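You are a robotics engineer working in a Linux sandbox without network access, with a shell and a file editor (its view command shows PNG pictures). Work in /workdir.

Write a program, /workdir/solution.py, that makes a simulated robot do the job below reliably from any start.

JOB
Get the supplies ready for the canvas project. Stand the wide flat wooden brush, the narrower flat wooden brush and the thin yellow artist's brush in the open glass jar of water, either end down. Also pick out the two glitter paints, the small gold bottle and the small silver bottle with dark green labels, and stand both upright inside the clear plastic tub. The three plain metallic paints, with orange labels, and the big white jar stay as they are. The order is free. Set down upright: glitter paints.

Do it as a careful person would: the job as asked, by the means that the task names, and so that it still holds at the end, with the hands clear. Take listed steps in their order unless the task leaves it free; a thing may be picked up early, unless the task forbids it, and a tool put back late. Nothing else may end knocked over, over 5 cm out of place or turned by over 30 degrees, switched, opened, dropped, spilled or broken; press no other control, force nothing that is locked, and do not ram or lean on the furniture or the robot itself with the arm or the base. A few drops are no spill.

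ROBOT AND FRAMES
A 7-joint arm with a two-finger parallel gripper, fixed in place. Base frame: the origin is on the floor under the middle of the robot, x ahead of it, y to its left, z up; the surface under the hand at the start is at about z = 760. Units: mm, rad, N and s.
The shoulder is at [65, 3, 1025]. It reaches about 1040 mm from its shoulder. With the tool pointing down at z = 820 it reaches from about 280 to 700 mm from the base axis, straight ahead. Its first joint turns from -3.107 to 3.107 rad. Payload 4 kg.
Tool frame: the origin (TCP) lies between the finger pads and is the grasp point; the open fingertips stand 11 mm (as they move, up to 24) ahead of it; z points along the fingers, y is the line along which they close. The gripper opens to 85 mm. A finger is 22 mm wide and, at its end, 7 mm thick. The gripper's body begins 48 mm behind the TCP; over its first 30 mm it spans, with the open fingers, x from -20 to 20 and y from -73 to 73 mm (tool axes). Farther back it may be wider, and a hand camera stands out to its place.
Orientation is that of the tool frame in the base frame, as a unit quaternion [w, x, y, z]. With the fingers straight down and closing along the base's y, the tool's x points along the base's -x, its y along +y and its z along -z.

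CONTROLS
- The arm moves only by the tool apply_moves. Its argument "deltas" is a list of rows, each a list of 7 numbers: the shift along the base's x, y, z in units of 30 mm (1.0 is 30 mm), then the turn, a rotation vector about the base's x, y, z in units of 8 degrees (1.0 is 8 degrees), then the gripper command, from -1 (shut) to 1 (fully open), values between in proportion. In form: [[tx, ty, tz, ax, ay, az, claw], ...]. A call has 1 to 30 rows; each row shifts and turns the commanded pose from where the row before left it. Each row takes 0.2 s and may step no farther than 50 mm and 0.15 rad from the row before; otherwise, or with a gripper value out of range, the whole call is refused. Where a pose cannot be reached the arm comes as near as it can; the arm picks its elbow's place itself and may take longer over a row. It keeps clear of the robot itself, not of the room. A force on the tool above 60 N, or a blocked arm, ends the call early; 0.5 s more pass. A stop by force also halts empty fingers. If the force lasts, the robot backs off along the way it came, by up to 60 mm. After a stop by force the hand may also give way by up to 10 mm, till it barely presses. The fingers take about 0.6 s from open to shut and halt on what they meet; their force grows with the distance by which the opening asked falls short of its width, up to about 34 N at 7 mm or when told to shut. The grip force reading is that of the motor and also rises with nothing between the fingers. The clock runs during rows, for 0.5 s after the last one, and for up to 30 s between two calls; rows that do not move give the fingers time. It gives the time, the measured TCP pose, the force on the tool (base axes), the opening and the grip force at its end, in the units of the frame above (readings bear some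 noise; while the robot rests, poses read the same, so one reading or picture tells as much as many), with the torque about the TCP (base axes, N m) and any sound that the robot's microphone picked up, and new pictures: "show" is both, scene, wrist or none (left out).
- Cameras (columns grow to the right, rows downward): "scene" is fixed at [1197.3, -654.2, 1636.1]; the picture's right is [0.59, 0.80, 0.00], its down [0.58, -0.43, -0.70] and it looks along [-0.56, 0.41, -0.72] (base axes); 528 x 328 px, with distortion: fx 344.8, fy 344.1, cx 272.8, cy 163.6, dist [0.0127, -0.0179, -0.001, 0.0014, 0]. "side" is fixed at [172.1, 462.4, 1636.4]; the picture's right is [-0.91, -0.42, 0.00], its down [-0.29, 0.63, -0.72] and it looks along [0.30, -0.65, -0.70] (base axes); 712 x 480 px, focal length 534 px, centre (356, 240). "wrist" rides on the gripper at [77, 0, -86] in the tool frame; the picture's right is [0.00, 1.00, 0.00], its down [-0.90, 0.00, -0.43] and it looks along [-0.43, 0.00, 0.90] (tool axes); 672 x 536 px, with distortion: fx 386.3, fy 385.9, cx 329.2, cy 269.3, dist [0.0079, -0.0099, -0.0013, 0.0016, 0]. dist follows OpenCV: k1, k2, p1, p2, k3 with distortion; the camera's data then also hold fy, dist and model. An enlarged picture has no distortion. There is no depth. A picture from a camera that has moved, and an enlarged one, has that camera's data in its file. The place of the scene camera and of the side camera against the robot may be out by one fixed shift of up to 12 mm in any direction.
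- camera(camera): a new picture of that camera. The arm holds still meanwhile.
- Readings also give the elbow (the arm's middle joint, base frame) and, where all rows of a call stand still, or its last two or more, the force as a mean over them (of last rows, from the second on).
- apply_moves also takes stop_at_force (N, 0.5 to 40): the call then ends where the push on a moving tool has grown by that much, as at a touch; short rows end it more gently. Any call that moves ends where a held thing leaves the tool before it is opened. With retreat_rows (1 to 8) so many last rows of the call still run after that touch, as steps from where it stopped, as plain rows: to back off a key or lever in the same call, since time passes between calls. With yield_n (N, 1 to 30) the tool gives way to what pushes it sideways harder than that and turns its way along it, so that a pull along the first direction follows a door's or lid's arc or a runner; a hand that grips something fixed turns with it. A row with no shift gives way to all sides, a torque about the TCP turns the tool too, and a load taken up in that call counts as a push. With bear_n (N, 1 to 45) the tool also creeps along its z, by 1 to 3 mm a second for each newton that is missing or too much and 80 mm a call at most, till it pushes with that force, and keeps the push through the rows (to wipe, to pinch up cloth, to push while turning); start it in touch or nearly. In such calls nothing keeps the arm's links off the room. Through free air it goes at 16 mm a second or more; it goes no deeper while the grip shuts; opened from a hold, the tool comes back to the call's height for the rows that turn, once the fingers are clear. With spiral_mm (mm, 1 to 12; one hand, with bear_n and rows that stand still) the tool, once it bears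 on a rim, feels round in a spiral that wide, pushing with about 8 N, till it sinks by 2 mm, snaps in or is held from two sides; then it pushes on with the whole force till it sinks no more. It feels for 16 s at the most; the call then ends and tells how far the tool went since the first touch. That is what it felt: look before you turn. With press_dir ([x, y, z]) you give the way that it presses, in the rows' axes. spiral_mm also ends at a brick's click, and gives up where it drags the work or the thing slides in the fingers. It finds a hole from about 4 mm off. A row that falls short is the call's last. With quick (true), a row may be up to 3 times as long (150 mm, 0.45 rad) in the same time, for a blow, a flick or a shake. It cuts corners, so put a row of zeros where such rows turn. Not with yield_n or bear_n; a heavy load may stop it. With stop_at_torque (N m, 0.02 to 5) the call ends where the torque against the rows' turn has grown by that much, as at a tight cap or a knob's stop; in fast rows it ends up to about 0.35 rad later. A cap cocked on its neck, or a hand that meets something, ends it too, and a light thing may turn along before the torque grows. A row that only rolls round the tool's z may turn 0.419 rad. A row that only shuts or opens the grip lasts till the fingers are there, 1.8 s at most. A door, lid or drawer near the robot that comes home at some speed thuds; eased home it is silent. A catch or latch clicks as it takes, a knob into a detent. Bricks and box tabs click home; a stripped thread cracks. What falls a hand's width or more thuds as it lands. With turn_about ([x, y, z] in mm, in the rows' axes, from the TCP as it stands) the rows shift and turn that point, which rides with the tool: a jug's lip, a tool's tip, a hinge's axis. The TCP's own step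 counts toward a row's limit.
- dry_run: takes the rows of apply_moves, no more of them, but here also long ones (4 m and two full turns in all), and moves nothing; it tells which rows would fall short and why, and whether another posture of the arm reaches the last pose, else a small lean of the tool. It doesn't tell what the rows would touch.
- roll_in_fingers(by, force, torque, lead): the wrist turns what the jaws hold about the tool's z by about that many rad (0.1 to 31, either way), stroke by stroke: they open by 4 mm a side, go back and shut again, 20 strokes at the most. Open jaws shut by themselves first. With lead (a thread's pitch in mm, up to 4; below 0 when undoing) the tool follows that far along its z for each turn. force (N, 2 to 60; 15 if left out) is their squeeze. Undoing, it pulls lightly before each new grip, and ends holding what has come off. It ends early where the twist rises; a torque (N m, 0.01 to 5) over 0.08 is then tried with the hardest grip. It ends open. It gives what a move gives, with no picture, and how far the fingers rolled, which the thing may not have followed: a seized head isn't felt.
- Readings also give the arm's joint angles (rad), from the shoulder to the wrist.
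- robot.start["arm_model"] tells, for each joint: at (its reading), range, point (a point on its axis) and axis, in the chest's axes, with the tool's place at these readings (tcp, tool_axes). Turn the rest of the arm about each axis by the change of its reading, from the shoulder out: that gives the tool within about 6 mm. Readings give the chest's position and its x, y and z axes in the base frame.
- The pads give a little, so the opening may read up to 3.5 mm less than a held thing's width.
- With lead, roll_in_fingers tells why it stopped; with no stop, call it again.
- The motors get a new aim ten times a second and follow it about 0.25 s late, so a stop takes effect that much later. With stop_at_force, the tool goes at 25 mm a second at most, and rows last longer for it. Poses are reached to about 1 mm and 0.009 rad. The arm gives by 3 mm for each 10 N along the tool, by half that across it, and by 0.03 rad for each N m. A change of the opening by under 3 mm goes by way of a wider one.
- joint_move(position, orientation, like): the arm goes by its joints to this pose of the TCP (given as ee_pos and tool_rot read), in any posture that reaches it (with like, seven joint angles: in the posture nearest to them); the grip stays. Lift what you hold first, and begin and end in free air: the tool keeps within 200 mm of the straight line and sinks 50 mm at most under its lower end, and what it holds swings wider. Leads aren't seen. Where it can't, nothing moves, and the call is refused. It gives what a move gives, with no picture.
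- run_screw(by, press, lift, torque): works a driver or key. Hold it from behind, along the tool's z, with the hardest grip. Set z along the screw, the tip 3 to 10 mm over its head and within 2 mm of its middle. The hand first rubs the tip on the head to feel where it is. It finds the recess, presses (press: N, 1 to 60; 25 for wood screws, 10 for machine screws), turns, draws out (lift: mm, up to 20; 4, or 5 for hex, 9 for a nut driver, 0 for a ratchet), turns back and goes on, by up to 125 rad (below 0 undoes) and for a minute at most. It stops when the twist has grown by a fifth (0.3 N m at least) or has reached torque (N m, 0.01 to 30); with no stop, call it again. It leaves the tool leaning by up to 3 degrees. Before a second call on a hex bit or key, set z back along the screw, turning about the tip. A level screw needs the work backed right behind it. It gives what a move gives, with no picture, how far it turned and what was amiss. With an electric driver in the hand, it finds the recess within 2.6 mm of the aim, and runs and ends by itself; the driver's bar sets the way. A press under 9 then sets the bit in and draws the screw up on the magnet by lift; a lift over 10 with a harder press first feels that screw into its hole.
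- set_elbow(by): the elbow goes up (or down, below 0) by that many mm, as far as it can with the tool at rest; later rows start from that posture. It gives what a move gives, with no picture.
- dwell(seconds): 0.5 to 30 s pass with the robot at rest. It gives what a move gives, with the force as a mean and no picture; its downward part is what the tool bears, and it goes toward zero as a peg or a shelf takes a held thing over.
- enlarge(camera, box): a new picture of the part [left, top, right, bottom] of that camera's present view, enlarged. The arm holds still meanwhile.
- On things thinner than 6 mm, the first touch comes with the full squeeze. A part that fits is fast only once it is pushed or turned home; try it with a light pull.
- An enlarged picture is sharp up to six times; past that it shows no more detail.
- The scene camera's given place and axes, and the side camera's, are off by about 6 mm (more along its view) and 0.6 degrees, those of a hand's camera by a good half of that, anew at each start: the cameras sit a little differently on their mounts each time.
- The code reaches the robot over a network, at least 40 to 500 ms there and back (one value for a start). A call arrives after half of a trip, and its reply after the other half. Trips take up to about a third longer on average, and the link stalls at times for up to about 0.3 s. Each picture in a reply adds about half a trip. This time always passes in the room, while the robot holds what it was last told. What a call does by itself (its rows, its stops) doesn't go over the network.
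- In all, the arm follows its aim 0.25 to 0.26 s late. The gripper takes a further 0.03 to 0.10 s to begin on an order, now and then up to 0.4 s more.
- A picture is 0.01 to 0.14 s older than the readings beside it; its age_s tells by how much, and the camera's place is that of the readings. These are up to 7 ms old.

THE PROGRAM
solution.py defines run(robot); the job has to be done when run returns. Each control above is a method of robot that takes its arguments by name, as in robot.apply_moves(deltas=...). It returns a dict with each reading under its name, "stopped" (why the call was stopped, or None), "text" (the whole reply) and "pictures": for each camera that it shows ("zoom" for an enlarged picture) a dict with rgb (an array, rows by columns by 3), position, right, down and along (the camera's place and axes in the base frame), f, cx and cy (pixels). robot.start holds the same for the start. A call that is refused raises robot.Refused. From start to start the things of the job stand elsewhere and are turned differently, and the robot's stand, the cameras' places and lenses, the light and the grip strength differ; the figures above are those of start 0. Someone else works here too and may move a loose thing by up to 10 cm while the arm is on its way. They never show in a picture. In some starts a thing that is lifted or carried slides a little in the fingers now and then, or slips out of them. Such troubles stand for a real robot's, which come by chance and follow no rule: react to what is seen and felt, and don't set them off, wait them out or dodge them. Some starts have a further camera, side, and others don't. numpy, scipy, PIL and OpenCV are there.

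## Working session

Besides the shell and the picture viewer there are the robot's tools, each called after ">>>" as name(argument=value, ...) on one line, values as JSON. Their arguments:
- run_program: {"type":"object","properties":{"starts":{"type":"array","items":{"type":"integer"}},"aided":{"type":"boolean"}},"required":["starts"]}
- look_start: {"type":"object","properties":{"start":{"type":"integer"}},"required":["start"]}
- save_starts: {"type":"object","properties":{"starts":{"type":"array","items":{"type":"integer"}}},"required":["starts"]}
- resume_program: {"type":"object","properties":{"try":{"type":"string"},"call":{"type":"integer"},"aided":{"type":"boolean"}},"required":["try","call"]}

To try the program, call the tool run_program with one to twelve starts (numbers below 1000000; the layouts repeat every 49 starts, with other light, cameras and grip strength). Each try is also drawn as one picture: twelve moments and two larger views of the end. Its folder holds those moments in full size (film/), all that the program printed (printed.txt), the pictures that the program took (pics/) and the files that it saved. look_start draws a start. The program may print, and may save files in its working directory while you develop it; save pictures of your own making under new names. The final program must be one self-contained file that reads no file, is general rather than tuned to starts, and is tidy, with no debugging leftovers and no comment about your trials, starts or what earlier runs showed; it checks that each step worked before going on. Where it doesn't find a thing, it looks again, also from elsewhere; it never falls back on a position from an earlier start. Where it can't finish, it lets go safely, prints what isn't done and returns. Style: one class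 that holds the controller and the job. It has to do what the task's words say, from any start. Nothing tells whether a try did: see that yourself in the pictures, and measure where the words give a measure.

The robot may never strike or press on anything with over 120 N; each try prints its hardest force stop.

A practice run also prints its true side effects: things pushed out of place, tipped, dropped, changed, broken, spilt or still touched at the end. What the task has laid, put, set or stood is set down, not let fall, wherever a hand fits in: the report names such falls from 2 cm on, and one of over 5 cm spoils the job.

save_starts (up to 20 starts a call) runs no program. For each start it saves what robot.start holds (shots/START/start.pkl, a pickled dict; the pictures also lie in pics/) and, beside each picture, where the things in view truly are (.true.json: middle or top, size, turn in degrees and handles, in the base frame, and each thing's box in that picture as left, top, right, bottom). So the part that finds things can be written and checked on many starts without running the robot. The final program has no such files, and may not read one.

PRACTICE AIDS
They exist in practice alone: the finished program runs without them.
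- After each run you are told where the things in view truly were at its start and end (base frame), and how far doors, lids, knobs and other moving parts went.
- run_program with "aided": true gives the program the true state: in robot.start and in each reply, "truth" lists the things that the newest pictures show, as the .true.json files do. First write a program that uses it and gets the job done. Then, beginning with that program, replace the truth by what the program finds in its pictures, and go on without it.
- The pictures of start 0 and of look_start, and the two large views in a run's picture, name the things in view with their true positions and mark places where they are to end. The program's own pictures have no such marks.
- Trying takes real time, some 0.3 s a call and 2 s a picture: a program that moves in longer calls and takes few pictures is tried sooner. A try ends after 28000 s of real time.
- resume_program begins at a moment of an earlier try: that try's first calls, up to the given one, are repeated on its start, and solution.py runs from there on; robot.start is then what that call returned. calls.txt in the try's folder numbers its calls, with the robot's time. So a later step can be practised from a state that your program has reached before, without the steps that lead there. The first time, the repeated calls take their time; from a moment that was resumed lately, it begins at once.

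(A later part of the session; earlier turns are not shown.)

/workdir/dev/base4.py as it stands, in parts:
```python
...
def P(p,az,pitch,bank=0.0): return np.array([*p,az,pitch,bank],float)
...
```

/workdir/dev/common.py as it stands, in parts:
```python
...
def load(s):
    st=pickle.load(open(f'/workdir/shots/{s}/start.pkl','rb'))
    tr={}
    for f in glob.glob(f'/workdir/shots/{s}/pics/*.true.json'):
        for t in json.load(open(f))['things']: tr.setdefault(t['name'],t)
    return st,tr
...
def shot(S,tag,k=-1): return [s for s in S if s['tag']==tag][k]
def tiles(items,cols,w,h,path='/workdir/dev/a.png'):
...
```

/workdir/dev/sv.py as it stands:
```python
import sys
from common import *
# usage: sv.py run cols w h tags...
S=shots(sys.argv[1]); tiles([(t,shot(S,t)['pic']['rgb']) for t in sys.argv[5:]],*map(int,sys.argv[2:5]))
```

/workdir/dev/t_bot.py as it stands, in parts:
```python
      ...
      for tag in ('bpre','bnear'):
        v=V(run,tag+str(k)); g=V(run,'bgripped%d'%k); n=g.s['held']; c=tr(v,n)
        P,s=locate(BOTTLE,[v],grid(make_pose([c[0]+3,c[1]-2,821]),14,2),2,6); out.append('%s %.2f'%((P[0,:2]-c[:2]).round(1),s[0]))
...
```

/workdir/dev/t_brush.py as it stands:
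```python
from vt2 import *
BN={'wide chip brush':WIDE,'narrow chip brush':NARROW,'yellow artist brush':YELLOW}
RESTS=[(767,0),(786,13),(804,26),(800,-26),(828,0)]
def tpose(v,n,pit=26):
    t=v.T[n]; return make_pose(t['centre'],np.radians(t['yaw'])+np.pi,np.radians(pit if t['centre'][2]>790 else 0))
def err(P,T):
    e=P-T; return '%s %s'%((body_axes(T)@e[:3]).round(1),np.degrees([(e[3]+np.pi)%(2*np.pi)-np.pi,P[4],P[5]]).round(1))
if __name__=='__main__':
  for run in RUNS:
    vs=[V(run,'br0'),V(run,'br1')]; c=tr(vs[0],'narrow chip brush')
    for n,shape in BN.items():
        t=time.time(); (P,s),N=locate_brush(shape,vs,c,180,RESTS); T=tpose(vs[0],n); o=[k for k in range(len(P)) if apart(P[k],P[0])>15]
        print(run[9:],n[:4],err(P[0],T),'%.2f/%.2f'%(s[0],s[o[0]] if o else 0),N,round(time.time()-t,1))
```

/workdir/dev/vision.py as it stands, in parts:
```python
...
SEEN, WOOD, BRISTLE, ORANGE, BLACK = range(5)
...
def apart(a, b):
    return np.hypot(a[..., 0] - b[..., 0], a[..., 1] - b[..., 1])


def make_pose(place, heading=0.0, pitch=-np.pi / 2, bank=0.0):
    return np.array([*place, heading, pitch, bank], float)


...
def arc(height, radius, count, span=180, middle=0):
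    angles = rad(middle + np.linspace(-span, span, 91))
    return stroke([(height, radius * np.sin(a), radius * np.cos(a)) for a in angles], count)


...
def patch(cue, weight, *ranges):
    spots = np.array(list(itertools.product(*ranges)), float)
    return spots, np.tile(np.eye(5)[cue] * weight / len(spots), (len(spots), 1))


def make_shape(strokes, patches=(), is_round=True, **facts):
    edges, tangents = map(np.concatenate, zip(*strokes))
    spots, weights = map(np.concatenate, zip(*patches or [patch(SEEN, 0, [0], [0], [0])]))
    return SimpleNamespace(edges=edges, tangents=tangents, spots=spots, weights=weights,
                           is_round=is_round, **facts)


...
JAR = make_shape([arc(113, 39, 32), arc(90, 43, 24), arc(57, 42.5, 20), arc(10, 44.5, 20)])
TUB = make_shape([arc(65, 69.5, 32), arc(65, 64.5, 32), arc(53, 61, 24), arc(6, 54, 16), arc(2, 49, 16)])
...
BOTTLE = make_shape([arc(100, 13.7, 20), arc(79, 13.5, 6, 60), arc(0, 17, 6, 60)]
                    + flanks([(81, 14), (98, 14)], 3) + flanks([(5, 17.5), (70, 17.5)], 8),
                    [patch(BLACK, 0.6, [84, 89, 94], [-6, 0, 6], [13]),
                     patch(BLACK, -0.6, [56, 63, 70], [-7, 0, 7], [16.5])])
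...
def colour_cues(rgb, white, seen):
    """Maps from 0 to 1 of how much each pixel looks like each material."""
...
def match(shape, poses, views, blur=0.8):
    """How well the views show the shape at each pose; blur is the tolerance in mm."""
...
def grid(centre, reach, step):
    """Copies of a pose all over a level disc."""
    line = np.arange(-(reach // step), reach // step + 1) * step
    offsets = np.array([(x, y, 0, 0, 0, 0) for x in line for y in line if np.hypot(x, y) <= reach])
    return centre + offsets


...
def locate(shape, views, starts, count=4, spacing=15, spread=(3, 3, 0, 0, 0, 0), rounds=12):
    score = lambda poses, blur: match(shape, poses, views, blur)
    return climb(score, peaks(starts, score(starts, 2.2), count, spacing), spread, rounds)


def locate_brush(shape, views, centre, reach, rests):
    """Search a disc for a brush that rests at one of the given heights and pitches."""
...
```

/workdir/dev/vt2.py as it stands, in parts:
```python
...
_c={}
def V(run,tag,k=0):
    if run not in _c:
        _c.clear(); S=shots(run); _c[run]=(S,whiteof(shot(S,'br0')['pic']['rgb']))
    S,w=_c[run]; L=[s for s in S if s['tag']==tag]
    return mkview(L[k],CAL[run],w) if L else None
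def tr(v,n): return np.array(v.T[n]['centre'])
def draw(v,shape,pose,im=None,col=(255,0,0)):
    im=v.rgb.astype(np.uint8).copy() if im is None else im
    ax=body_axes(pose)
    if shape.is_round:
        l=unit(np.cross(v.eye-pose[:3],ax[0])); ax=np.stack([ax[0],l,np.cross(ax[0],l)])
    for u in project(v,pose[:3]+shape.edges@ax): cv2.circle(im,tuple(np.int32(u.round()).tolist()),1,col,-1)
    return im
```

View /workdir/dev/a.png

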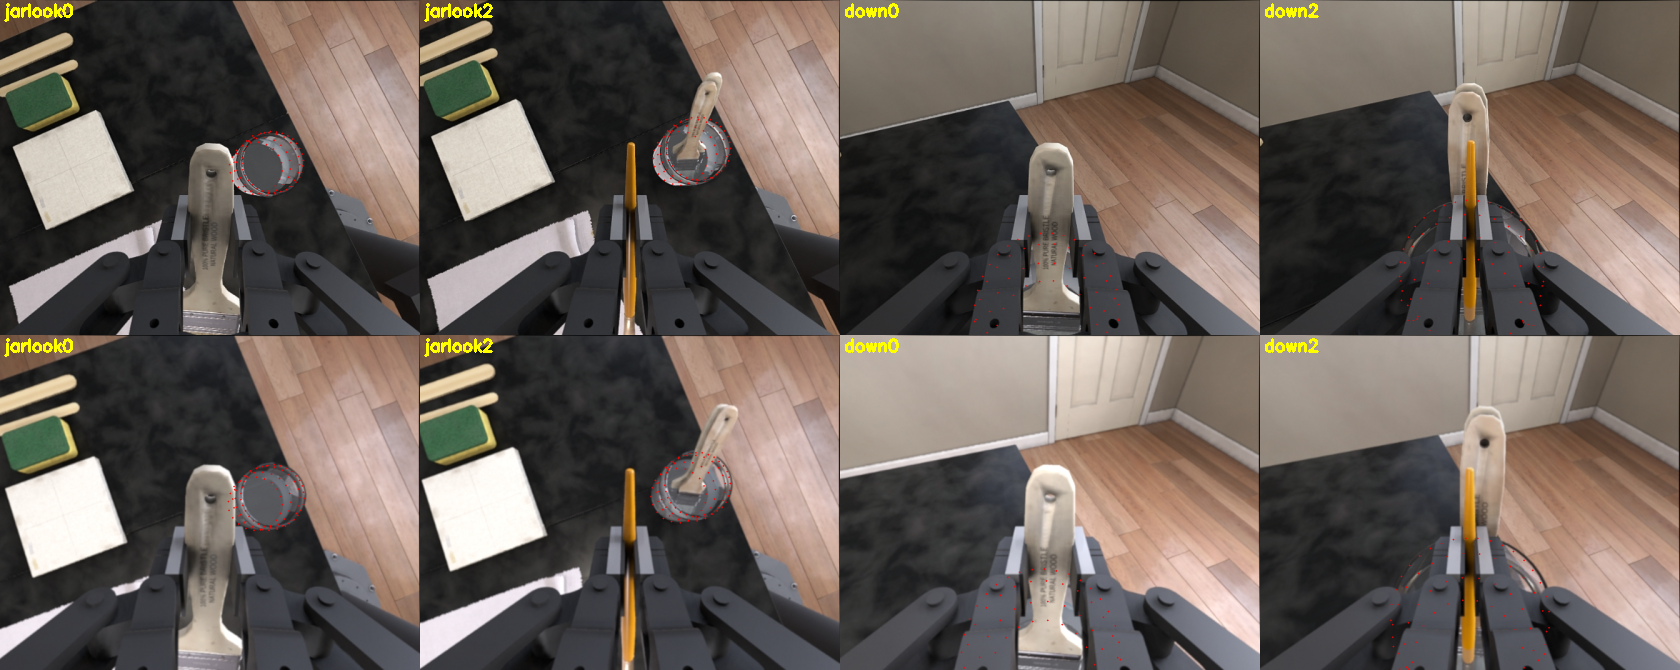

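```bash
cd /workdir/dev; cat > t_jar2.py <<'E'
from vt2 import *
import vt2
def fixedview(s,white):
    c=s['pic']; A=np.column_stack([c['right'],c['down'],c['along']]); rgb=c['rgb']
    K=np.array([[c['f'],0,c['cx']],[0,c.get('fy',c['f']),c['cy']],[0,0,1]])
    v=SimpleNamespace(rgb=rgb.astype(np.float32),eye=c['position'],matrix=K@A.T,focal=c['f'],edge_maps={},T=s['T'])
    seen=np.zeros(rgb.shape[:2],np.uint8); seen[3:-3,3:-3]=1; v.cues=colour_cues(v.rgb,white,seen); return v
ims=[]
for run in RUNS:
    V(run,'br0'); S,w=vt2._c[run]; out=[]
    for tag in ['hover%d_scene'%k for k in range(3)]+['down%d_scene'%k for k in range(3)]:
        v=fixedview(shot(S,tag),w); j=tr(v,'rinsing jar'); P,s=locate(JAR,[v],grid(make_pose([j[0],j[1],760]),130,4),6); o=[k for k in range(len(P)) if apart(P[k],P[0])>25]
        out.append('%s %s %.2f/%.2f |'%(tag[0],(P[0]-np.r_[j,0,0,0])[:2].round(),s[0],s[o[0]] if o else 0))
        if tag=='down1_scene': ims.append((run[-4:],draw(v,JAR,P[0])))
    print(run[9:],*out)
tiles(ims,5,330,250)
E
python3 t_jar2.py
```

```text
1032 h [  0. -11.] 0.55/0.30 | h [  2. -10.] 0.61/0.33 | h [ 2. -8.] 0.54/0.47 | d [ -0. -11.] 0.56/0.25 | d [ -0. -11.] 0.44/0.39 | d [  1. -11.] 0.43/0.36 |
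1029 h [29. -6.] 0.56/0.34 | h [ 25. -11.] 0.49/0.39 | h [71. 55.] 0.32/0.25 | d [71. 60.] 0.33/0.28 | d [70. 55.] 0.23/0.20 | d [-37.  19.] 0.25/0.23 |
1034 h [-12.   3.] 0.55/0.30 | h [-12.   5.] 0.50/0.37 | h [-13.   4.] 0.46/0.38 | d [-13.   4.] 0.44/0.33 | d [-13.   4.] 0.41/0.38 | d [-12.  -0.] 0.41/0.29 |
1035 h [ 1. 11.] 0.88/0.29 | h [ 1. 11.] 0.68/0.37 | h [ 1. 11.] 0.65/0.35 | d [ 1. 11.] 0.61/0.28 | d [ 1. 11.] 0.69/0.33 | d [ 1. 11.] 0.53/0.29 |
1040 h [ -0. -16.] 0.58/0.41 | h [ -1. -14.] 0.44/0.35 | h [ -3. -11.] 0.37/0.34 | d [  55. -104.] 0.40/0.31 | d [  55. -104.] 0.34/0.33 | d [  55. -103.] 0.37/0.28 |
1042 h [-3.  6.] 0.64/0.28 | h [-3.  6.] 0.51/0.34 | h [-3.  6.] 0.49/0.33 | d [-2.  6.] 0.47/0.28 | d [-3.  6.] 0.49/0.31 | d [-3.  4.] 0.36/0.32 |
1045 h [-1.  7.] 0.69/0.31 | h [-1.  7.] 0.64/0.36 | h [-1.  7.] 0.56/0.34 | d [-1.  7.] 0.47/0.32 | d [-1.  7.] 0.40/0.32 | d [-1.  7.] 0.40/0.30 |
1051 h [20. 84.] 0.26/0.25 | h [-2.  1.] 0.32/0.27 | h [20. 85.] 0.29/0.28 | d [-19. -23.] 0.30/0.28 | d [ 3. 92.] 0.33/0.27 | d [ 2. 75.] 0.32/0.26 |
1055 h [-7.  4.] 0.76/0.27 | h [-6.  4.] 0.73/0.31 | h [-8.  4.] 0.76/0.33 | d [-7.  4.] 0.63/0.25 | d [-8.  4.] 0.63/0.31 | d [-8.  4.] 0.63/0.25 |
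1057 h [-14.  10.] 0.31/0.23 | h [47. 94.] 0.32/0.28 | h [47. 95.] 0.30/0.25 | d [-47. -45.] 0.31/0.26 | d [-36. -36.] 0.36/0.29 | d [-24. -21.] 0.32/0.29 |
```

View /workdir/dev/a.png

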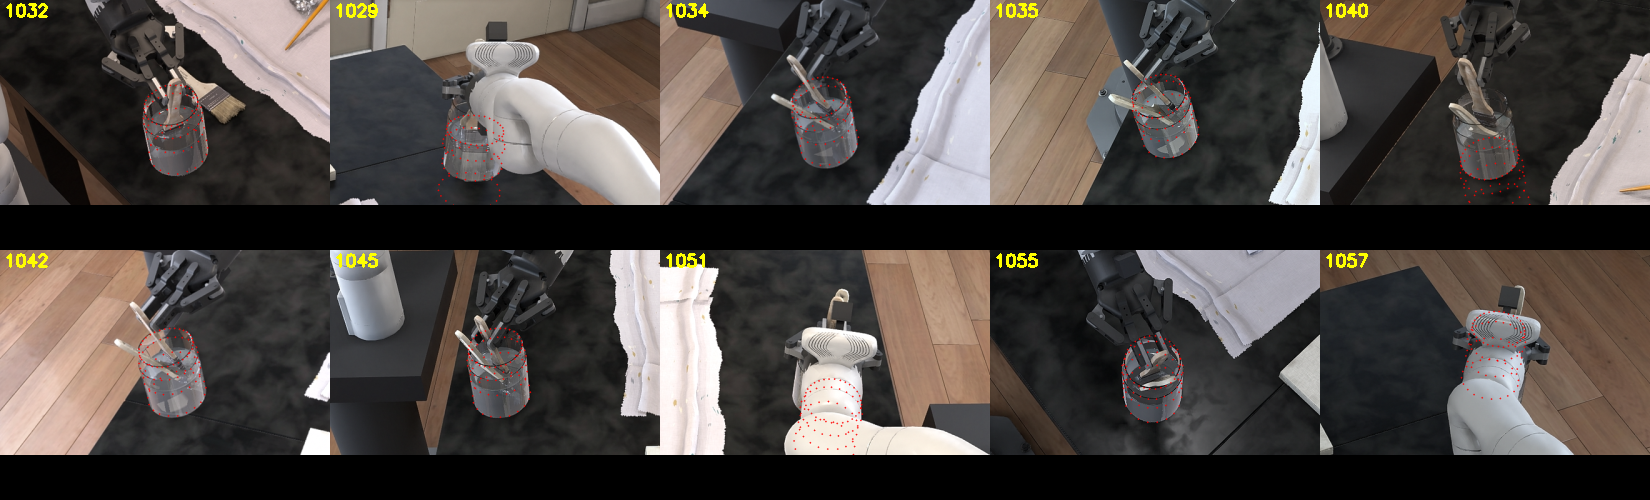

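```bash
cd /workdir/dev; ls ../shots | tr '\n' ' '; python3 - <<'E'
from common import *
from scipy.spatial.transform import Rotation as R
for s in sorted(map(int,os.listdir('../shots'))):
    st,T=load(s)
    if 'round display stand' not in T: print(s,'no stand',list(T)); continue
    c=np.array(T['round display stand']['centre']); Y=R.from_euler('z',T['round display stand']['yaw']+90,degrees=True).as_matrix()
    o=[]
    for n in ['gold glitter paint bottle','silver glitter paint bottle','clear mixing tub','base paint jar','rinsing jar']:
        if n in T:
            p=np.array(T[n]['centre']); o.append('%s %s r%.0f'%(n[:4],((p-c)@Y)[:2].round().astype(int),np.hypot(*p[:2])))
    print(s,c[:2],'y%d'%(T['round display stand']['yaw']+90),*o, list(st['pictures']))
E
```

```text
0 1 10 11 12 13 14 15 16 17 18 19 2 20 21 22 23 24 25 26 27 28 29 3 4 5 6 7 8 9 0 [904. -66.] y0 gold [-39 109] r866 silv [-15  78] r889 clea [-61  -1] r846 rins [-586 -380] r548 ['scene', 'wrist', 'side']
1 [ 904. -116.] y0 gold [-39 109] r865 silv [-15  78] r890 clea [-61  -1] r851 rins [-543 -442] r665 ['scene', 'wrist', 'side']
2 [904.  34.] y0 gold [ 99 -69] r1004 silv [-53 113] r864 clea [-61  -1] r844 rins [-594 -305] r412 ['scene', 'wrist', 'side']
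3 [904. -16.] y0 gold [ 70 113] r979 silv [-55 107] r854 clea [-61  -1] r843 rins [-579  -39] r330 ['scene', 'wrist', 'side']
4 [904. -66.] y0 gold [-39 109] r866 silv [-15  78] r889 clea [-61  -1] r846 rins [-555 -140] r405 ['scene', 'wrist', 'side']
5 [904. -66.] y0 gold [-39 109] r866 silv [-15  78] r889 clea [-61  -1] r846 rins [-508 -294] r535 ['scene', 'wrist', 'side']
6 [ 904. -166.] y0 gold [-39 109] r867 silv [-15  78] r893 clea [-61  -1] r859 rins [-596 -292] r552 ['scene', 'wrist', 'side']
7 [904. -66.] y0 gold [-39 109] r866 silv [-15  78] r889 clea [-61  -1] r846 rins [-619 -151] r358 ['scene', 'wrist', 'side']
8 [904.  34.] y0 gold [-39 109] r877 silv [-15  78] r896 clea [-61  -1] r844 rins [-618 -365] r437 ['scene', 'wrist', 'side']
9 [904. -66.] y0 gold [-39 109] r866 silv [-15  78] r889 clea [-61  -1] r846 rins [-548  -71] r381 ['scene', 'wrist', 'side']
10 [904. -66.] y0 gold [-39 109] r866 silv [-15  78] r889 clea [-61  -1] r846 rins [-638 -354] r497 ['scene', 'wrist', 'side']
11 [904. -16.] y0 gold [-39 109] r870 silv [-15  78] r891 clea [-61  -1] r843 rins [-523    2] r381 ['scene', 'wrist', 'side']
12 [904. -66.] y0 gold [-39 109] r866 silv [-15  78] r889 clea [-61  -1] r846 rins [-504 -453] r655 ['scene', 'wrist', 'side']
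13 [ 904. -116.] y0 gold [-39 109] r865 silv [-15  78] r890 clea [-61  -1] r851 rins [-604 -419] r613 ['scene', 'wrist', 'side']
14 [904. -16.] y0 gold [-39 109] r870 silv [-15  78] r891 clea [-61  -1] r843 rins [-549  -44] r360 ['scene', 'wrist', 'side']
15 [904. -66.] y0 gold [-39 109] r866 silv [-15  78] r889 clea [-61  -1] r846 rins [-502 -137] r450 ['scene', 'wrist', 'side']
16 [904. 134.] y0 gold [-76 105] r862 silv [-15  78] r914 clea [-61  -1] r853 rins [-598 -326] r361 ['scene', 'wrist', 'side']
17 [904. -66.] y0 gold [-39 109] r866 silv [-15  78] r889 clea [-61  -1] r846 rins [-526   16] r381 ['scene', 'wrist', 'side']
18 [904. -66.] y0 gold [-39 109] r866 silv [-15  78] r889 clea [-61  -1] r846 rins [-588 -407] r569 ['scene', 'wrist', 'side']
19 [904. -66.] y0 gold [-39 109] r866 silv [-15  78] r889 clea [-61  -1] r846 rins [-551 -243] r469 ['scene', 'wrist', 'side']
20 [ 904. -116.] y0 gold [-39 109] r865 silv [-15  78] r890 clea [-61  -1] r851 rins [-624 -323] r521 ['scene', 'wrist', 'side']
21 [904. -66.] y0 gold [-39 109] r866 silv [-15  78] r889 clea [-61  -1] r846 rins [-611 -306] r474 ['scene', 'wrist', 'side']
22 [904. -66.] y0 gold [-39 109] r866 silv [ 22 114] r927 clea [-61  -1] r846 rins [-564  -62] r363 ['scene', 'wrist', 'side']
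23 [904. -66.] y0 gold [-39 109] r866 silv [-15  78] r889 clea [-61  -1] r846 rins [-519 -326] r549 ['scene', 'wrist', 'side']
24 [904. -66.] y0 gold [-39 109] r866 silv [-15  78] r889 clea [-61  -1] r846 rins [-567 -317] r510 ['scene', 'wrist', 'side']
25 [904. -66.] y0 gold [-39 109] r866 silv [-15  78] r889 clea [-61  -1] r846 rins [-594 -428] r583 ['scene', 'wrist', 'side']
26 [ 628. -650.] y-45 gold [-38 109] r871 silv [-14  78] r892 clea [-60  -1] r844 rins [-547 -325] r493 ['scene', 'wrist', 'side']
27 [904. -66.] y0 gold [-39 109] r866 silv [-15  78] r889 clea [-61  -1] r846 rins [-567 -307] r503 ['scene', 'wrist', 'side']
28 [904.  34.] y0 gold [-39 109] r877 silv [-15  78] r896 clea [-61  -1] r844 rins [-642 -433] r477 ['scene', 'wrist', 'side']
29 [904. -16.] y0 gold [-39 109] r870 silv [-15  78] r891 clea [-61  -1] r843 rins [-596 -150] r350 ['scene', 'wrist', 'side']
```

```bash
cd /workdir/dev; python3 - <<'E'
from common import *
st,T=load(0)
for k,v in st.items():
    if k not in('pictures','text'): print(k,v)
E
grep -n "jm\|DRY" ../runs/012_start1051/log.txt | cut -c1-210 | head -30; grep -h "DRY" ../runs/012*/log.txt | cut -c1-260 | head -8
```

```text
stopped None
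clock 0.0
ee_pos [418.6, 23.6, 1099.0]
tool_rot [0.0, 0.0, 1.0, 0.0]
wrist_force [-0.3, 0.1, -0.4]
moment [-0.01, 0.01, 0.02]
width 85.1
grip_force 0.0
joint angles [2.133, -0.609, 1.356, 1.597, 0.597, 1.672, 2.389]
elbow [193.7, -196.3, 1373.6]
chest position [-0.1, -0.2, 1024.9]
chest axes [[1.0, 0.0, 0.0], [0.0, 1.0, 0.0], [0.0, 0.0, 1.0]]
arm_model {'at': [2.13209, -0.60964, 1.35595, 1.59698, 0.59708, 1.6715, 2.38848], 'range': [[-3.05433, 3.05433], [-2.19911, 2.19911], [-3.05433, 3.05433], [0.03491, 2.53073], [-3.05433, 3.05433], [-2.04204, 2.04204], [-3.05433, 3.05433]], 'point': [[60.0, 0.0, -128.4], [64.5, 2.9, 0.0], [134.1, -95.7, 172.5], [194.3, -194.1, 348.5], [341.7, -48.6, 373.1], [418.5, 23.6, 383.7], [418.4, 23.7, 216.3]], 'axis': [[0.0, 0.0, 1.0], [-0.8465, -0.5323, 0.0], [-0.3048, 0.4847, -0.8199], [-0.6069, 0.5646, 0.5594], [-0.7258, -0.6805, -0.1006], [-0.684, 0.7295, 0.0], [0.0, -0.0001, 1.0]], 'slides': [False, False, False, False, False, False, False], 'tcp': [418.4, 23.7, 74.2], 'tool_axes': [[-1.0, -0.0001, 0.0], [-0.0001, 1.0, 0.0001], [0.0, 0.0001, -1.0]]}
1:jm [ 444.2    0.  1224.7] [ 0. 51.  0.] -> [-0.   0.6  0.1] q [-0.  -0.3 -0.   1.7 -0.   1.   0. ] w 85.4 g 0.1 F [0.2, 0.0, 0.1] t 8.6  
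5:jm [ 348.5 -131.2 1080. ] [-21.  74.   0.] -> [ 0.1 -0.1  0. ] q [-0.8 -0.2 -0.3  1.9 -0.1  1.1  0.2] w 85.4 g 0.1 F [-0.3, 0.5, -0.8] t 20.8  
9:jm [ 782.4 -192.2 1080. ] [24. 32.  0.] -> [ 0.6  0.5 -0.8] q [-0.9  0.8 -0.6  1.2 -0.6  0.7  1.3] w 85.4 g 0.0 F [0.9, 0.0, -0.5] t 36.6  
14:jm [ 636.8   13.7 1080. ] [-4. 64.  0.] -> [ 0.4 -0.5  0.5] q [-0.2  0.4 -0.3  1.4  0.2  0.9 -0.3] w 85.4 g 0.2 F [0.4, 0.5, 0.4] t 50.3  
18:jm [ 635.9 -123.2 1080. ] [-190.   91.    0.] -> [-0.3 -0.3  0.2] q [ 0.1  0.8  1.   0.8 -0.7  1.8 -2.8] w 85.4 g 0.0 F [0.1, 0.2, -0.7] t 66.4  
47:jm [ 631.8  -82.7 1080. ] [-186.   92.    0.] -> [ 0.3  0.  -0.2] q [ 0.2  0.8  1.   0.8 -0.7  1.8 -2.8] w 85.4 g 0.1 F [-0.3, -0.2, -0.2] t 116.0  
59:jm [ 629.8  -89.7 1080. ] [-186.   92.    0.] -> [-0.1  0.   0.1] q [ 0.2  0.8  1.   0.9 -0.7  1.8 -2.7] w 31.7 g 0.1 F [0.1, 0.7, 0.6] t 135.6  
88:jm [ 624.   -66.9 1080. ] [-179.   91.    0.] -> [-0.3 -0.1 -0.8] q [ 0.2  0.7  0.8  0.9 -0.5  1.7 -2.7] w 85.2 g 0.0 F [0.5, 0.0, -1.2] t 184.2  
117:jm [ 810.3  -59.2 1080. ] [-4. 50.  0.] -> [-0.2  0.2 -0.2] q [ 0.1  0.6  0.4  1.1 -0.4  0.8  0.3] w 85.4 g 0.1 F [0.9, 0.3, -0.5] t 236.1  
132:jm [ 810.3  -59.2 1080. ] [-4. 50.  0.] -> [-0.2 -0.3  0. ] q [ 0.1  0.6  0.5  1.1 -0.5  0.8  0.3] w 85.0 g 0.0 F [0.1, -0.8, 0.4] t 255.6  
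147:jm [ 810.3  -59.2 1080. ] [-4. 50.  0.] -> [-0.5 -0.3  0.2] q [ 0.1  0.6  0.4  1.1 -0.4  0.7  0.3] w 85.1 g 0.0 F [-0.4, -0.4, 0.2] t 277.0  
162:jm [ 810.3  -59.2 1080. ] [-4. 50.  0.] -> [ 0.1 -0.  -0.8] q [ 0.2  0.6  0.5  1.1 -0.5  0.8  0.3] w 85.2 g 0.0 F [0.3, 0.8, 0.7] t 299.8  
186:jm [ 810.3  -59.2 1080. ] [-4. 50.  0.] -> [ 0.   0.4 -0.1] q [ 0.1  0.6  0.5  1.1 -0.4  0.8  0.3] w 85.0 g 0.0 F [-0.5, -0.2, -0.6] t 332.4  
DRY row 9, 10 (row 9: joint 4 at its end (1 is at the shoulder); short by 15.0 mm and 0.175 rad; no clear posture reaches the last pose from here; it does with the tool turned by [-0.297, -0.227, 0.367] rad about the base axes)
DRY row 9, 10 (row 9: joint 4 at its end (1 is at the shoulder); short by 11.0 mm and 0.105 rad; no clear posture reaches the last pose from here; it does with the tool turned by [-0.14, -0.122, 0.192] rad about the base axes)
```

```bash
cd /workdir/dev; sed -n '/look0/,/in0/p' ../runs/012_start1042/log.txt | cut -c1-200 | head -40; cat ../runs/012_start1042/printed.txt | head; tail -3 ../runs/012_start1042/calls.txt | cut -c1-200
```

```text
   TRUE look0 wide chip brush [686.0, -182.0, 803.0] -10.0 29 [754.0, 852.0] in tool [-47.2   0.9 172.7] 
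grip 32 [ 635.9 -173.2  976. ] [-190.   91.    0.] -> [-1.2 -0.6 -1.8] q [ 0.1  0.8  0.9  1.  -0.6  1.5 -2.7] w 31.5 g 0.0 F [-0.7, 0.0, 0.5] t 67.2  
go [ 602.  -184.2  880.9] [-190.  122.  -13.] -> [1.6 1.2 0.5] q [-0.3  0.6  0.4  1.9 -1.3  0.7 -1.7] w 31.5 g 0.1 F [0.1, -0.2, 0.3] t 69.1  
   TRUE pre0 wide chip brush [686.0, -182.0, 803.0] -10.0 29 [754.0, 852.0] in tool [-27.2 -10.  110. ] 
go [ 618.5 -180.   816.2] [-190.  122.  -13.] -> [-1.5  0.5  0.4] q [-0.3  0.7  0.3  1.9 -1.5  0.6 -1.4] w 31.5 g 0.1 F [-0.4, 0.3, -0.5] t 71.3  
   TRUE near0 wide chip brush [686.0, -182.0, 803.0] -10.0 29 [754.0, 852.0] in tool [-50.7  -1.7  48.7] 
go [ 634.9 -175.9  791.4] [-190.  122.  -13.] -> [ 0.2  0.2 -0.1] q [-0.3  0.8  0.3  1.8 -1.5  0.6 -1.4] w 31.5 g 0.1 F [-0.3, 0.7, -0.9] t 73.7  
grip 0 [ 634.9 -175.9  791.4] [-190.  122.  -13.] -> [ 0.1 -0.1  0. ] q [-0.3  0.8  0.3  1.8 -1.5  0.6 -1.4] w 21.2 g 31.7 F [0.5, -0.5, 0.1] t 75.1  
   TRUE gripped0 wide chip brush [686.0, -182.0, 803.0] -9.0 29 [754.0, 852.0] in tool [-49.6  -1.1  17.6] 
go [ 634.9 -175.9  851.4] [-190.  122.  -13.] -> [-0.7 -0.3 -0.5] q [-0.3  0.7  0.3  1.8 -1.3  0.6 -1.6] w 21.2 g 32.2 F [0.4, -1.0, -0.8] t 76.8  
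   TRUE lifted0 wide chip brush [685.0, -182.0, 863.0] -9.0 29 [814.0, 912.0] in tool [-49.7  -0.8  17. ] 
go [ 396.2 -511.6 1061.7] [-111.   60.    0.] -> [0.6 1.  0.1] q [-0.4  0.6  0.8  1.2  0.   1.2 -1. ] w 21.2 g 31.5 F [0.6, -0.7, 0.5] t 83.1  
   TRUE jarlook0 wide chip brush [410.0, -479.0, 1022.0] 68.0 39 [957.0, 1087.0] in tool [-49.6  -1.3  17.3] 
go [ 291.9 -547.  1051.7] [-111.   20.    0.] -> [ 0.3 -0.4  2. ] q [ 0.1  0.9  1.4  1.9  0.5  0.3 -1.6] w 21.2 g 32.1 F [-0.7, 0.7, 0.9] t 85.8  
   TRUE hover0 wide chip brush [293.0, -547.0, 1001.0] 66.0 78 [905.0, 1097.0] in tool [-49.7  -0.7  17.6] 
go [ 291.9 -547.  1051.7] [-111.   20.    0.] -> [0.2 0.1 2. ] q [ 0.1  0.9  1.4  1.9  0.5  0.3 -1.6] w 21.2 g 31.7 F [-0.6, 0.1, 0.2] t 87.2  
go [ 291.9 -547.   931.7] [-111.   20.    0.] -> [-0.4  0.9  1.1] q [ 0.   1.2  1.3  1.9  0.3  0.1 -1.7] w 21.2 g 31.8 F [-0.2, -0.2, 0.3] t 92.6  
go [ 291.9 -547.   899.7] [-111.   20.    0.] -> [ 0.3 -0.5 12.5] q [ 0.   1.3  1.3  1.9  0.3  0.1 -1.7] w 21.2 g 32.0 F [0.4, 0.2, 0.4] t 95.0 stopped in row 9: the force on the tool changed by as mu
   TRUE down0 wide chip brush [293.0, -546.0, 860.0] 67.0 78 [764.0, 956.0] in tool [-49.6  -0.3  16.3] 
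grip 34 [ 292.2 -547.5  912.2] [-110.   20.   -0.] -> [0.  0.1 0. ] q [ 0.   1.3  1.3  1.9  0.3  0.1 -1.7] w 33.4 g 0.0 F [-1.0, -0.7, -0.3] t 96.8  
go [ 315.5 -486.   936.1] [-110.   20.   -0.] -> [ 1.2  0.1 -0.6] q [ 0.2  1.2  1.3  2.   0.3  0.2 -1.7] w 33.4 g 0.1 F [-0.5, -0.3, -0.5] t 98.5  
go [ 315.5 -486.  1066.1] [-110.   20.   -0.] -> [ 0.7  0.9 -1.6] q [ 0.3  0.9  1.4  1.9  0.4  0.4 -1.6] w 33.4 g 0.0 F [-0.8, 0.2, -0.7] t 99.9  
grip 85 [ 315.5 -486.  1066.1] [-110.   20.   -0.] -> [ 0.5  0.8 -1.8] q [ 0.3  0.9  1.4  1.9  0.4  0.4 -1.6] w 85.1 g 0.0 F [0.4, 0.5, -0.5] t 101.5  
go [ 331.7 -451.3 1044.6] [-111.   48.    0.] -> [ 0.5 -0.9 -0.1] q [ 0.1  0.5  1.1  1.7  0.2  0.8 -1.2] w 85.1 g 0.1 F [0.0, 0.4, 0.1] t 104.3  
go [ 420.5 -558.  1044.6] [-145.   49.    0.] -> [ 0.4 -0.1  0.3] q [-0.6  1.2  1.   0.2 -0.1  1.9 -1.5] w 85.1 g 0.1 F [0.1, -0.1, 0.5] t 107.6  
   TRUE x wide chip brush [291.0, -551.0, 852.0] 60.0 60 [766.0, 938.0] in tool [-50.6  81.  212.2] 
go [ 420.5 -558.  1080. ] [-145.   49.    0.] -> [ -2.    0.9 -18.6] q [-0.7  1.2  1.5  0.  -0.7  2.  -1.5] w 85.1 g 0.1 F [-0.9, 0.7, 0.0] t 112.4  [('out of reach, approached as far as the arm can',
jm [ 631.8 -132.7 1080. ] [-186.   92.    0.] -> [0.1 0.4 0.5] q [ 0.1  0.7  0.9  0.8 -0.6  1.7 -2.7] w 85.1 g 0.1 F [-0.1, -0.1, -0.4] t 116.8  
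go [ 631.8 -132.7  976.3] [-186.   92.    0.] -> [0.7 0.3 1.4] q [ 0.1  0.8  0.8  1.1 -0.6  1.4 -2.7] w 85.1 g 0.1 F [0.1, 0.6, 0.7] t 118.0  
   TRUE look1 narrow chip brush [682.0, -138.0, 806.0] -6.0 26 [759.0, 854.0] in tool [-44.3  -0.8 173.2] 
grip 0 [ 631.8 -132.7  976.3] [-186.   92.    0.] -> [0.8 0.4 1.2] q [ 0.1  0.8  0.8  1.1 -0.6  1.4 -2.7] w 0.0 g 25.1 F [0.6, -0.9, 1.1] t 120.0  
go [ 604.1 -131.8  865.3] [-186.  122.    0.] -> [ 0.6 -1.   0.9] q [ 0.1  0.6  0.5  2.  -1.5  0.4 -1.6] w 0.0 g 25.1 F [0.2, -0.6, -0.4] t 122.1  
go [ 631.5 -134.7  821.2] [-186.  122.    0.] -> [ 0.7 -0.1  0.1] q [ 0.1  0.7  0.5  1.9 -1.6  0.4 -1.5] w 0.0 g 25.1 F [-0.1, 0.1, -1.1] t 124.1  
go [ 638.9 -135.5  809.3] [-186.  122.    0.] -> [-2.1 -0.2  5.4] q [ 0.   0.7  0.5  1.9 -1.7  0.4 -1.4] w 0.0 g 25.3 F [-0.3, -0.5, 0.8] t 126.1 stopped in row 7: the force on the tool changed by as 
go [ 635.3 -149.6  814.7] [-186.  122.   -0.] -> [-0.1 -0.1 -2.9] q [ 0.   0.7  0.5  1.9 -1.7  0.4 -1.4] w 0.0 g 25.9 F [-0.9, 0.2, 2.2] t 128.3  
go [ 598.4 -145.7  874.1] [-186.  122.   -0.] -> [ 0.7  1.  -5.5] q [ 0.1  0.6  0.5  2.  -1.5  0.4 -1.6] w 0.0 g 25.3 F [-0.4, -0.3, 0.2] t 129.5  
grip 32 [ 598.4 -145.7  874.1] [-186.  122.   -0.] -> [ 0.6  1.  -5.6] q [ 0.1  0.6  0.5  2.  -1.5  0.4 -1.6] w 32.1 g 0.0 F [0.7, -0.5, -0.3] t 131.1  
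   TRUE dragged narrow chip brush [685.0, -145.0, 807.0] -4.0 28 [758.0, 856.0] in tool [-40.    8.5  97.5] 
go [ 598.4 -145.7 1080. ] [-186.  122.   -0.] -> [ 0.8  1.9 -4. ] q [ 0.4  0.3  1.   1.7 -0.7  0.9 -2.4] w 32.1 g 0.0 F [0.3, -0.8, -0.3] t 133.2  
jm [ 634.8 -141.5 1080. ] [-184.   92.    0.] -> [ 0.3 -0.2  0.4] q [ 0.1  0.8  0.9  0.8 -0.6  1.8 -2.7] w 32.1 g 0.1 F [0.8, 0.7, 0.1] t 136.6  
213 301.7 s dry_run
214 304.5 s apply_moves
215 304.6 s camera
```

```bash
cd /workdir/dev; cat > t_cap.py <<'E'
from vt2 import *
from t_brush import BN,RESTS,tpose,err
CAP=make_shape([arc(100,13.7,24),arc(79,13.7,8,70),arc(68,17.5,8,80)],[patch(BLACK,0.5,[85,90,95],[-6,0,6],[13]),patch(BLACK,0.3,[100],[-10,10],[-5,5]),patch(BLACK,-0.4,[60,68],[-7,0,7],[16.5])])
for run in RUNS:
    out=[]
    for k in (0,1):
      for tag in ('bpre','bnear'):
        v=V(run,tag+str(k)); g=V(run,'bgripped%d'%k); n=g.s['held']; c=tr(v,n); p=make_pose([c[0],c[1],821])
        for sh in (CAP,):
            P,s=locate(sh,[v],grid(p+[2,-1,0,0,0,0],6,2),2,3,(1.5,1.5,0,0,0,0)); G=grid(p,60,2); G=G[(apart(G,p)>12)&(apart(G,p)<28)]
            out.append('%s %.2f/%.2f'%((P[0,:2]-c[:2]).round(1),s[0],match(sh,G,[v]).max()))
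      for tag in ('blifted','bover'):
        v=V(run,tag+str(k)); c=tr(v,'clear mixing tub'); P,s=locate(TUB,[v],grid(make_pose([c[0]+9,c[1]+9,821]),120,4),6); o=[k for k in range(len(P)) if apart(P[k],P[0])>25]
        out.append('T%.0f %.2f/%.2f'%(apart(P[0],c),s[0],s[o[0]] if o else 0))
    print(run[9:],*out)
for run in RUNS:
    st=[V(run,'end0'),V(run,'end1')]; v=st[0]; c=tr(v,'round display stand')
    P,s=locate(BOTTLE,st,grid(make_pose([c[0],c[1],822]),160,4),10,20); T=[tr(v,n) for n in ('gold glitter paint bottle','silver glitter paint bottle')]
    print(run[9:],*['%s%.2f'%(('(%.0f)'%min(apart(p,t) for t in T)) if min(apart(p,t) for t in T)<20 else '',k) for p,k in zip(P,s)])
for run in RUNS[:4]:
  for tags in (('in0','in0b'),('in2','in2b')):
    vs=[V(run,t) for t in tags]; c=tr(vs[0],'rinsing jar'); out=[]
    for n,shape in BN.items():
        (P,s),N=locate_brush(shape,vs,c,200,RESTS); out.append('%s %.2f d%.0f z%.0f p%.0f e%.0f N%d|'%(n[:4],s[0],apart(P[0],c),P[0,2],np.degrees(P[0,4]),apart(P[0],tr(vs[0],n)),N))
    print(run[9:],tags[0],*out)
E
python3 t_cap.py
```

```text
1032 [-0.3 -0.8] 1.24/0.52 [-0.2 -1.4] 1.27/0.59 T126 0.24/0.23 T126 0.32/0.22 [-0.7  0.2] 0.84/0.36 [-1.9 -1.2] 0.91/0.68 T1 0.74/0.33 T1 1.07/0.39
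1029 [1.6 1.2] 0.95/0.32 [2.4 0.4] 1.14/0.45 T41 0.36/0.34 T115 0.26/0.24 [-0.4  2.1] 0.95/0.48 [-0.7  1.4] 1.09/0.61 T3 0.74/0.29 T2 1.13/0.35
1034 [ 1.8 -1.2] 1.03/0.32 [0.9 0.2] 1.06/0.34 T1 0.51/0.33 T121 0.28/0.27 [-0.7  0.2] 1.06/0.29 [-0.7  0.3] 1.18/0.58 T1 0.73/0.33 T1 1.11/0.32
1035 [2.6 0. ] 1.02/0.35 [ 2.7 -0.9] 1.23/0.40 T2 0.41/0.34 T127 0.41/0.30 [0.6 1.1] 0.89/0.61 [0.6 1. ] 1.15/0.71 T2 0.75/0.27 T2 1.10/0.00
1040 [ 2.8 -0.9] 1.03/0.25 [ 3.1 -1.1] 1.18/0.41 T129 0.36/0.30 T127 0.29/0.22 [0.1 0.6] 0.91/0.59 [-0.3  0.4] 1.02/0.65 T2 0.61/0.28 T1 1.02/0.29
1042 [ 0.4 -0.7] 0.90/0.36 [-0.4 -0. ] 0.92/0.33 T43 0.31/0.27 T109 0.39/0.24 [-2.3 -0.1] 1.04/0.21 [-1.8  0.5] 1.01/0.61 T0 0.70/0.28 T1 1.08/0.29
1045 [-0.5  0.5] 1.01/0.35 [-0.3  0. ] 1.24/0.43 T1 0.60/0.30 T1 0.47/0.26 [-1.9 -1.7] 0.97/0.57 [-1.6 -1.7] 1.16/0.64 T0 0.72/0.30 T1 1.07/0.33Traceback (most recent call last):
  File "/workdir/dev/t_cap.py", line 13, in <module>
    v=V(run,tag+str(k)); c=tr(v,'clear mixing tub'); P,s=locate(TUB,[v],grid(make_pose([c[0]+9,c[1]+9,821]),120,4),6); o=[k for k in range(len(P)) if apart(P[k],P[0])>25]
                           ~~^^^^^^^^^^^^^^^^^^^^^^
  File "/workdir/dev/vt2.py", line 28, in tr
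    def tr(v,n): return np.array(v.T[n]['centre'])
                                 ^^^
AttributeError: 'NoneType' object has no attribute 'T'
```

```bash
cd /workdir/dev; sed -i "s/^for run in RUNS:\$/for run in RUNS[8:] if __import__('sys').argv[1:] and 0 else RUNS:/" t_cap.py; python3 - <<'E'
s=open('t_cap.py').read()
a=s.index('for run in'); b=s.index('for run in',a+5)
open('t_cap2.py','w').write(s[:a]+s[b:])
E
python3 t_cap2.py; python3 sv.py 012_start1042 4 420 335 bpre0 blifted0 bover0 bdown0 bpre1 blifted1 bover1 end1
```

```text
1032 (2)1.01 0.89 (3)0.79 0.76 0.74 0.59 0.52 0.52 0.51 0.45
1029 (2)0.98 0.95 0.89 (1)0.88 0.78 0.62 0.60 0.49 0.48 0.44
1034 1.08 (2)0.88 0.85 0.84 (3)0.80 0.58 0.56 0.51 0.50 0.48
1035 (3)1.04 1.01 0.89 (3)0.86 0.85 0.65 0.58 0.52 0.44 0.42
1040 1.04 (3)0.96 (2)0.92 0.83 0.76 0.61 0.53 0.50 0.43 0.43
1042 0.91 (2)0.86 0.79 (2)0.78 0.66 0.45 0.45 0.44 0.44 0.40
1045 1.11 (1)1.02 (2)0.89 0.83 0.80 0.66 0.51 0.46 0.42 0.38
1051 1.06 0.92 (2)0.85 0.78 (9)0.64 0.60 0.56 0.43 0.42 0.40
1055 1.10 (1)0.94 0.91 (1)0.89 0.76 0.60 0.60 0.49 0.48 0.44
1057 1.13 0.94 (1)0.90 (1)0.86 0.79 0.63 0.58 0.49 0.46 0.43
numpy/_core/fromnumeric.py:3860: RuntimeWarning: Mean of empty slice.
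  return _methods._mean(a, axis=axis, dtype=dtype,
numpy/_core/_methods.py:144: RuntimeWarning: invalid value encountered in scalar divide
  ret = ret.dtype.type(ret / rcount)
Traceback (most recent call last):
  File "/workdir/dev/t_cap2.py", line 12, in <module>
    (P,s),N=locate_brush(shape,vs,c,200,RESTS); out.append('%s %.2f d%.0f z%.0f p%.0f e%.0f N%d|'%(n[:4],s[0],apart(P[0],c),P[0,2],np.degrees(P[0,4]),apart(P[0],tr(vs[0],n)),N))
            ~~~~~~~~~~~~^^^^^^^^^^^^^^^^^^^^^^
  File "/workdir/dev/vision.py", line 251, in locate_brush
    poses, _ = locate(shape, views, starts, 8, 10, spread, 16)
               ~~~~~~^^^^^^^^^^^^^^^^^^^^^^^^^^^^^^^^^^^^^^^^^
  File "/workdir/dev/vision.py", line 234, in locate
    return climb(score, peaks(starts, score(starts, 2.2), count, spacing), spread, rounds)
                                      ~~~~~^^^^^^^^^^^^^
  File "/workdir/dev/vision.py", line 233, in <lambda>
    score = lambda poses, blur: match(shape, poses, views, blur)
                                ~~~~~^^^^^^^^^^^^^^^^^^^^^^^^^^^
  File "/workdir/dev/vision.py", line 192, in match
    found = sample(edge_map(view, blur * scale), pixels)
                   ~~~~~~~~^^^^^^^^^^^^^^^^^^^^
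  File "/workdir/dev/vision.py", line 164, in edge_map
    blur = 0.8 * 1.5 ** max(0, round(np.log(blur / 0.8) / np.log(1.5)))
                               ~~~~~^^^^^^^^^^^^^^^^^^^^^^^^^^^^^^^^^^
ValueError: cannot convert float NaN to integer
```

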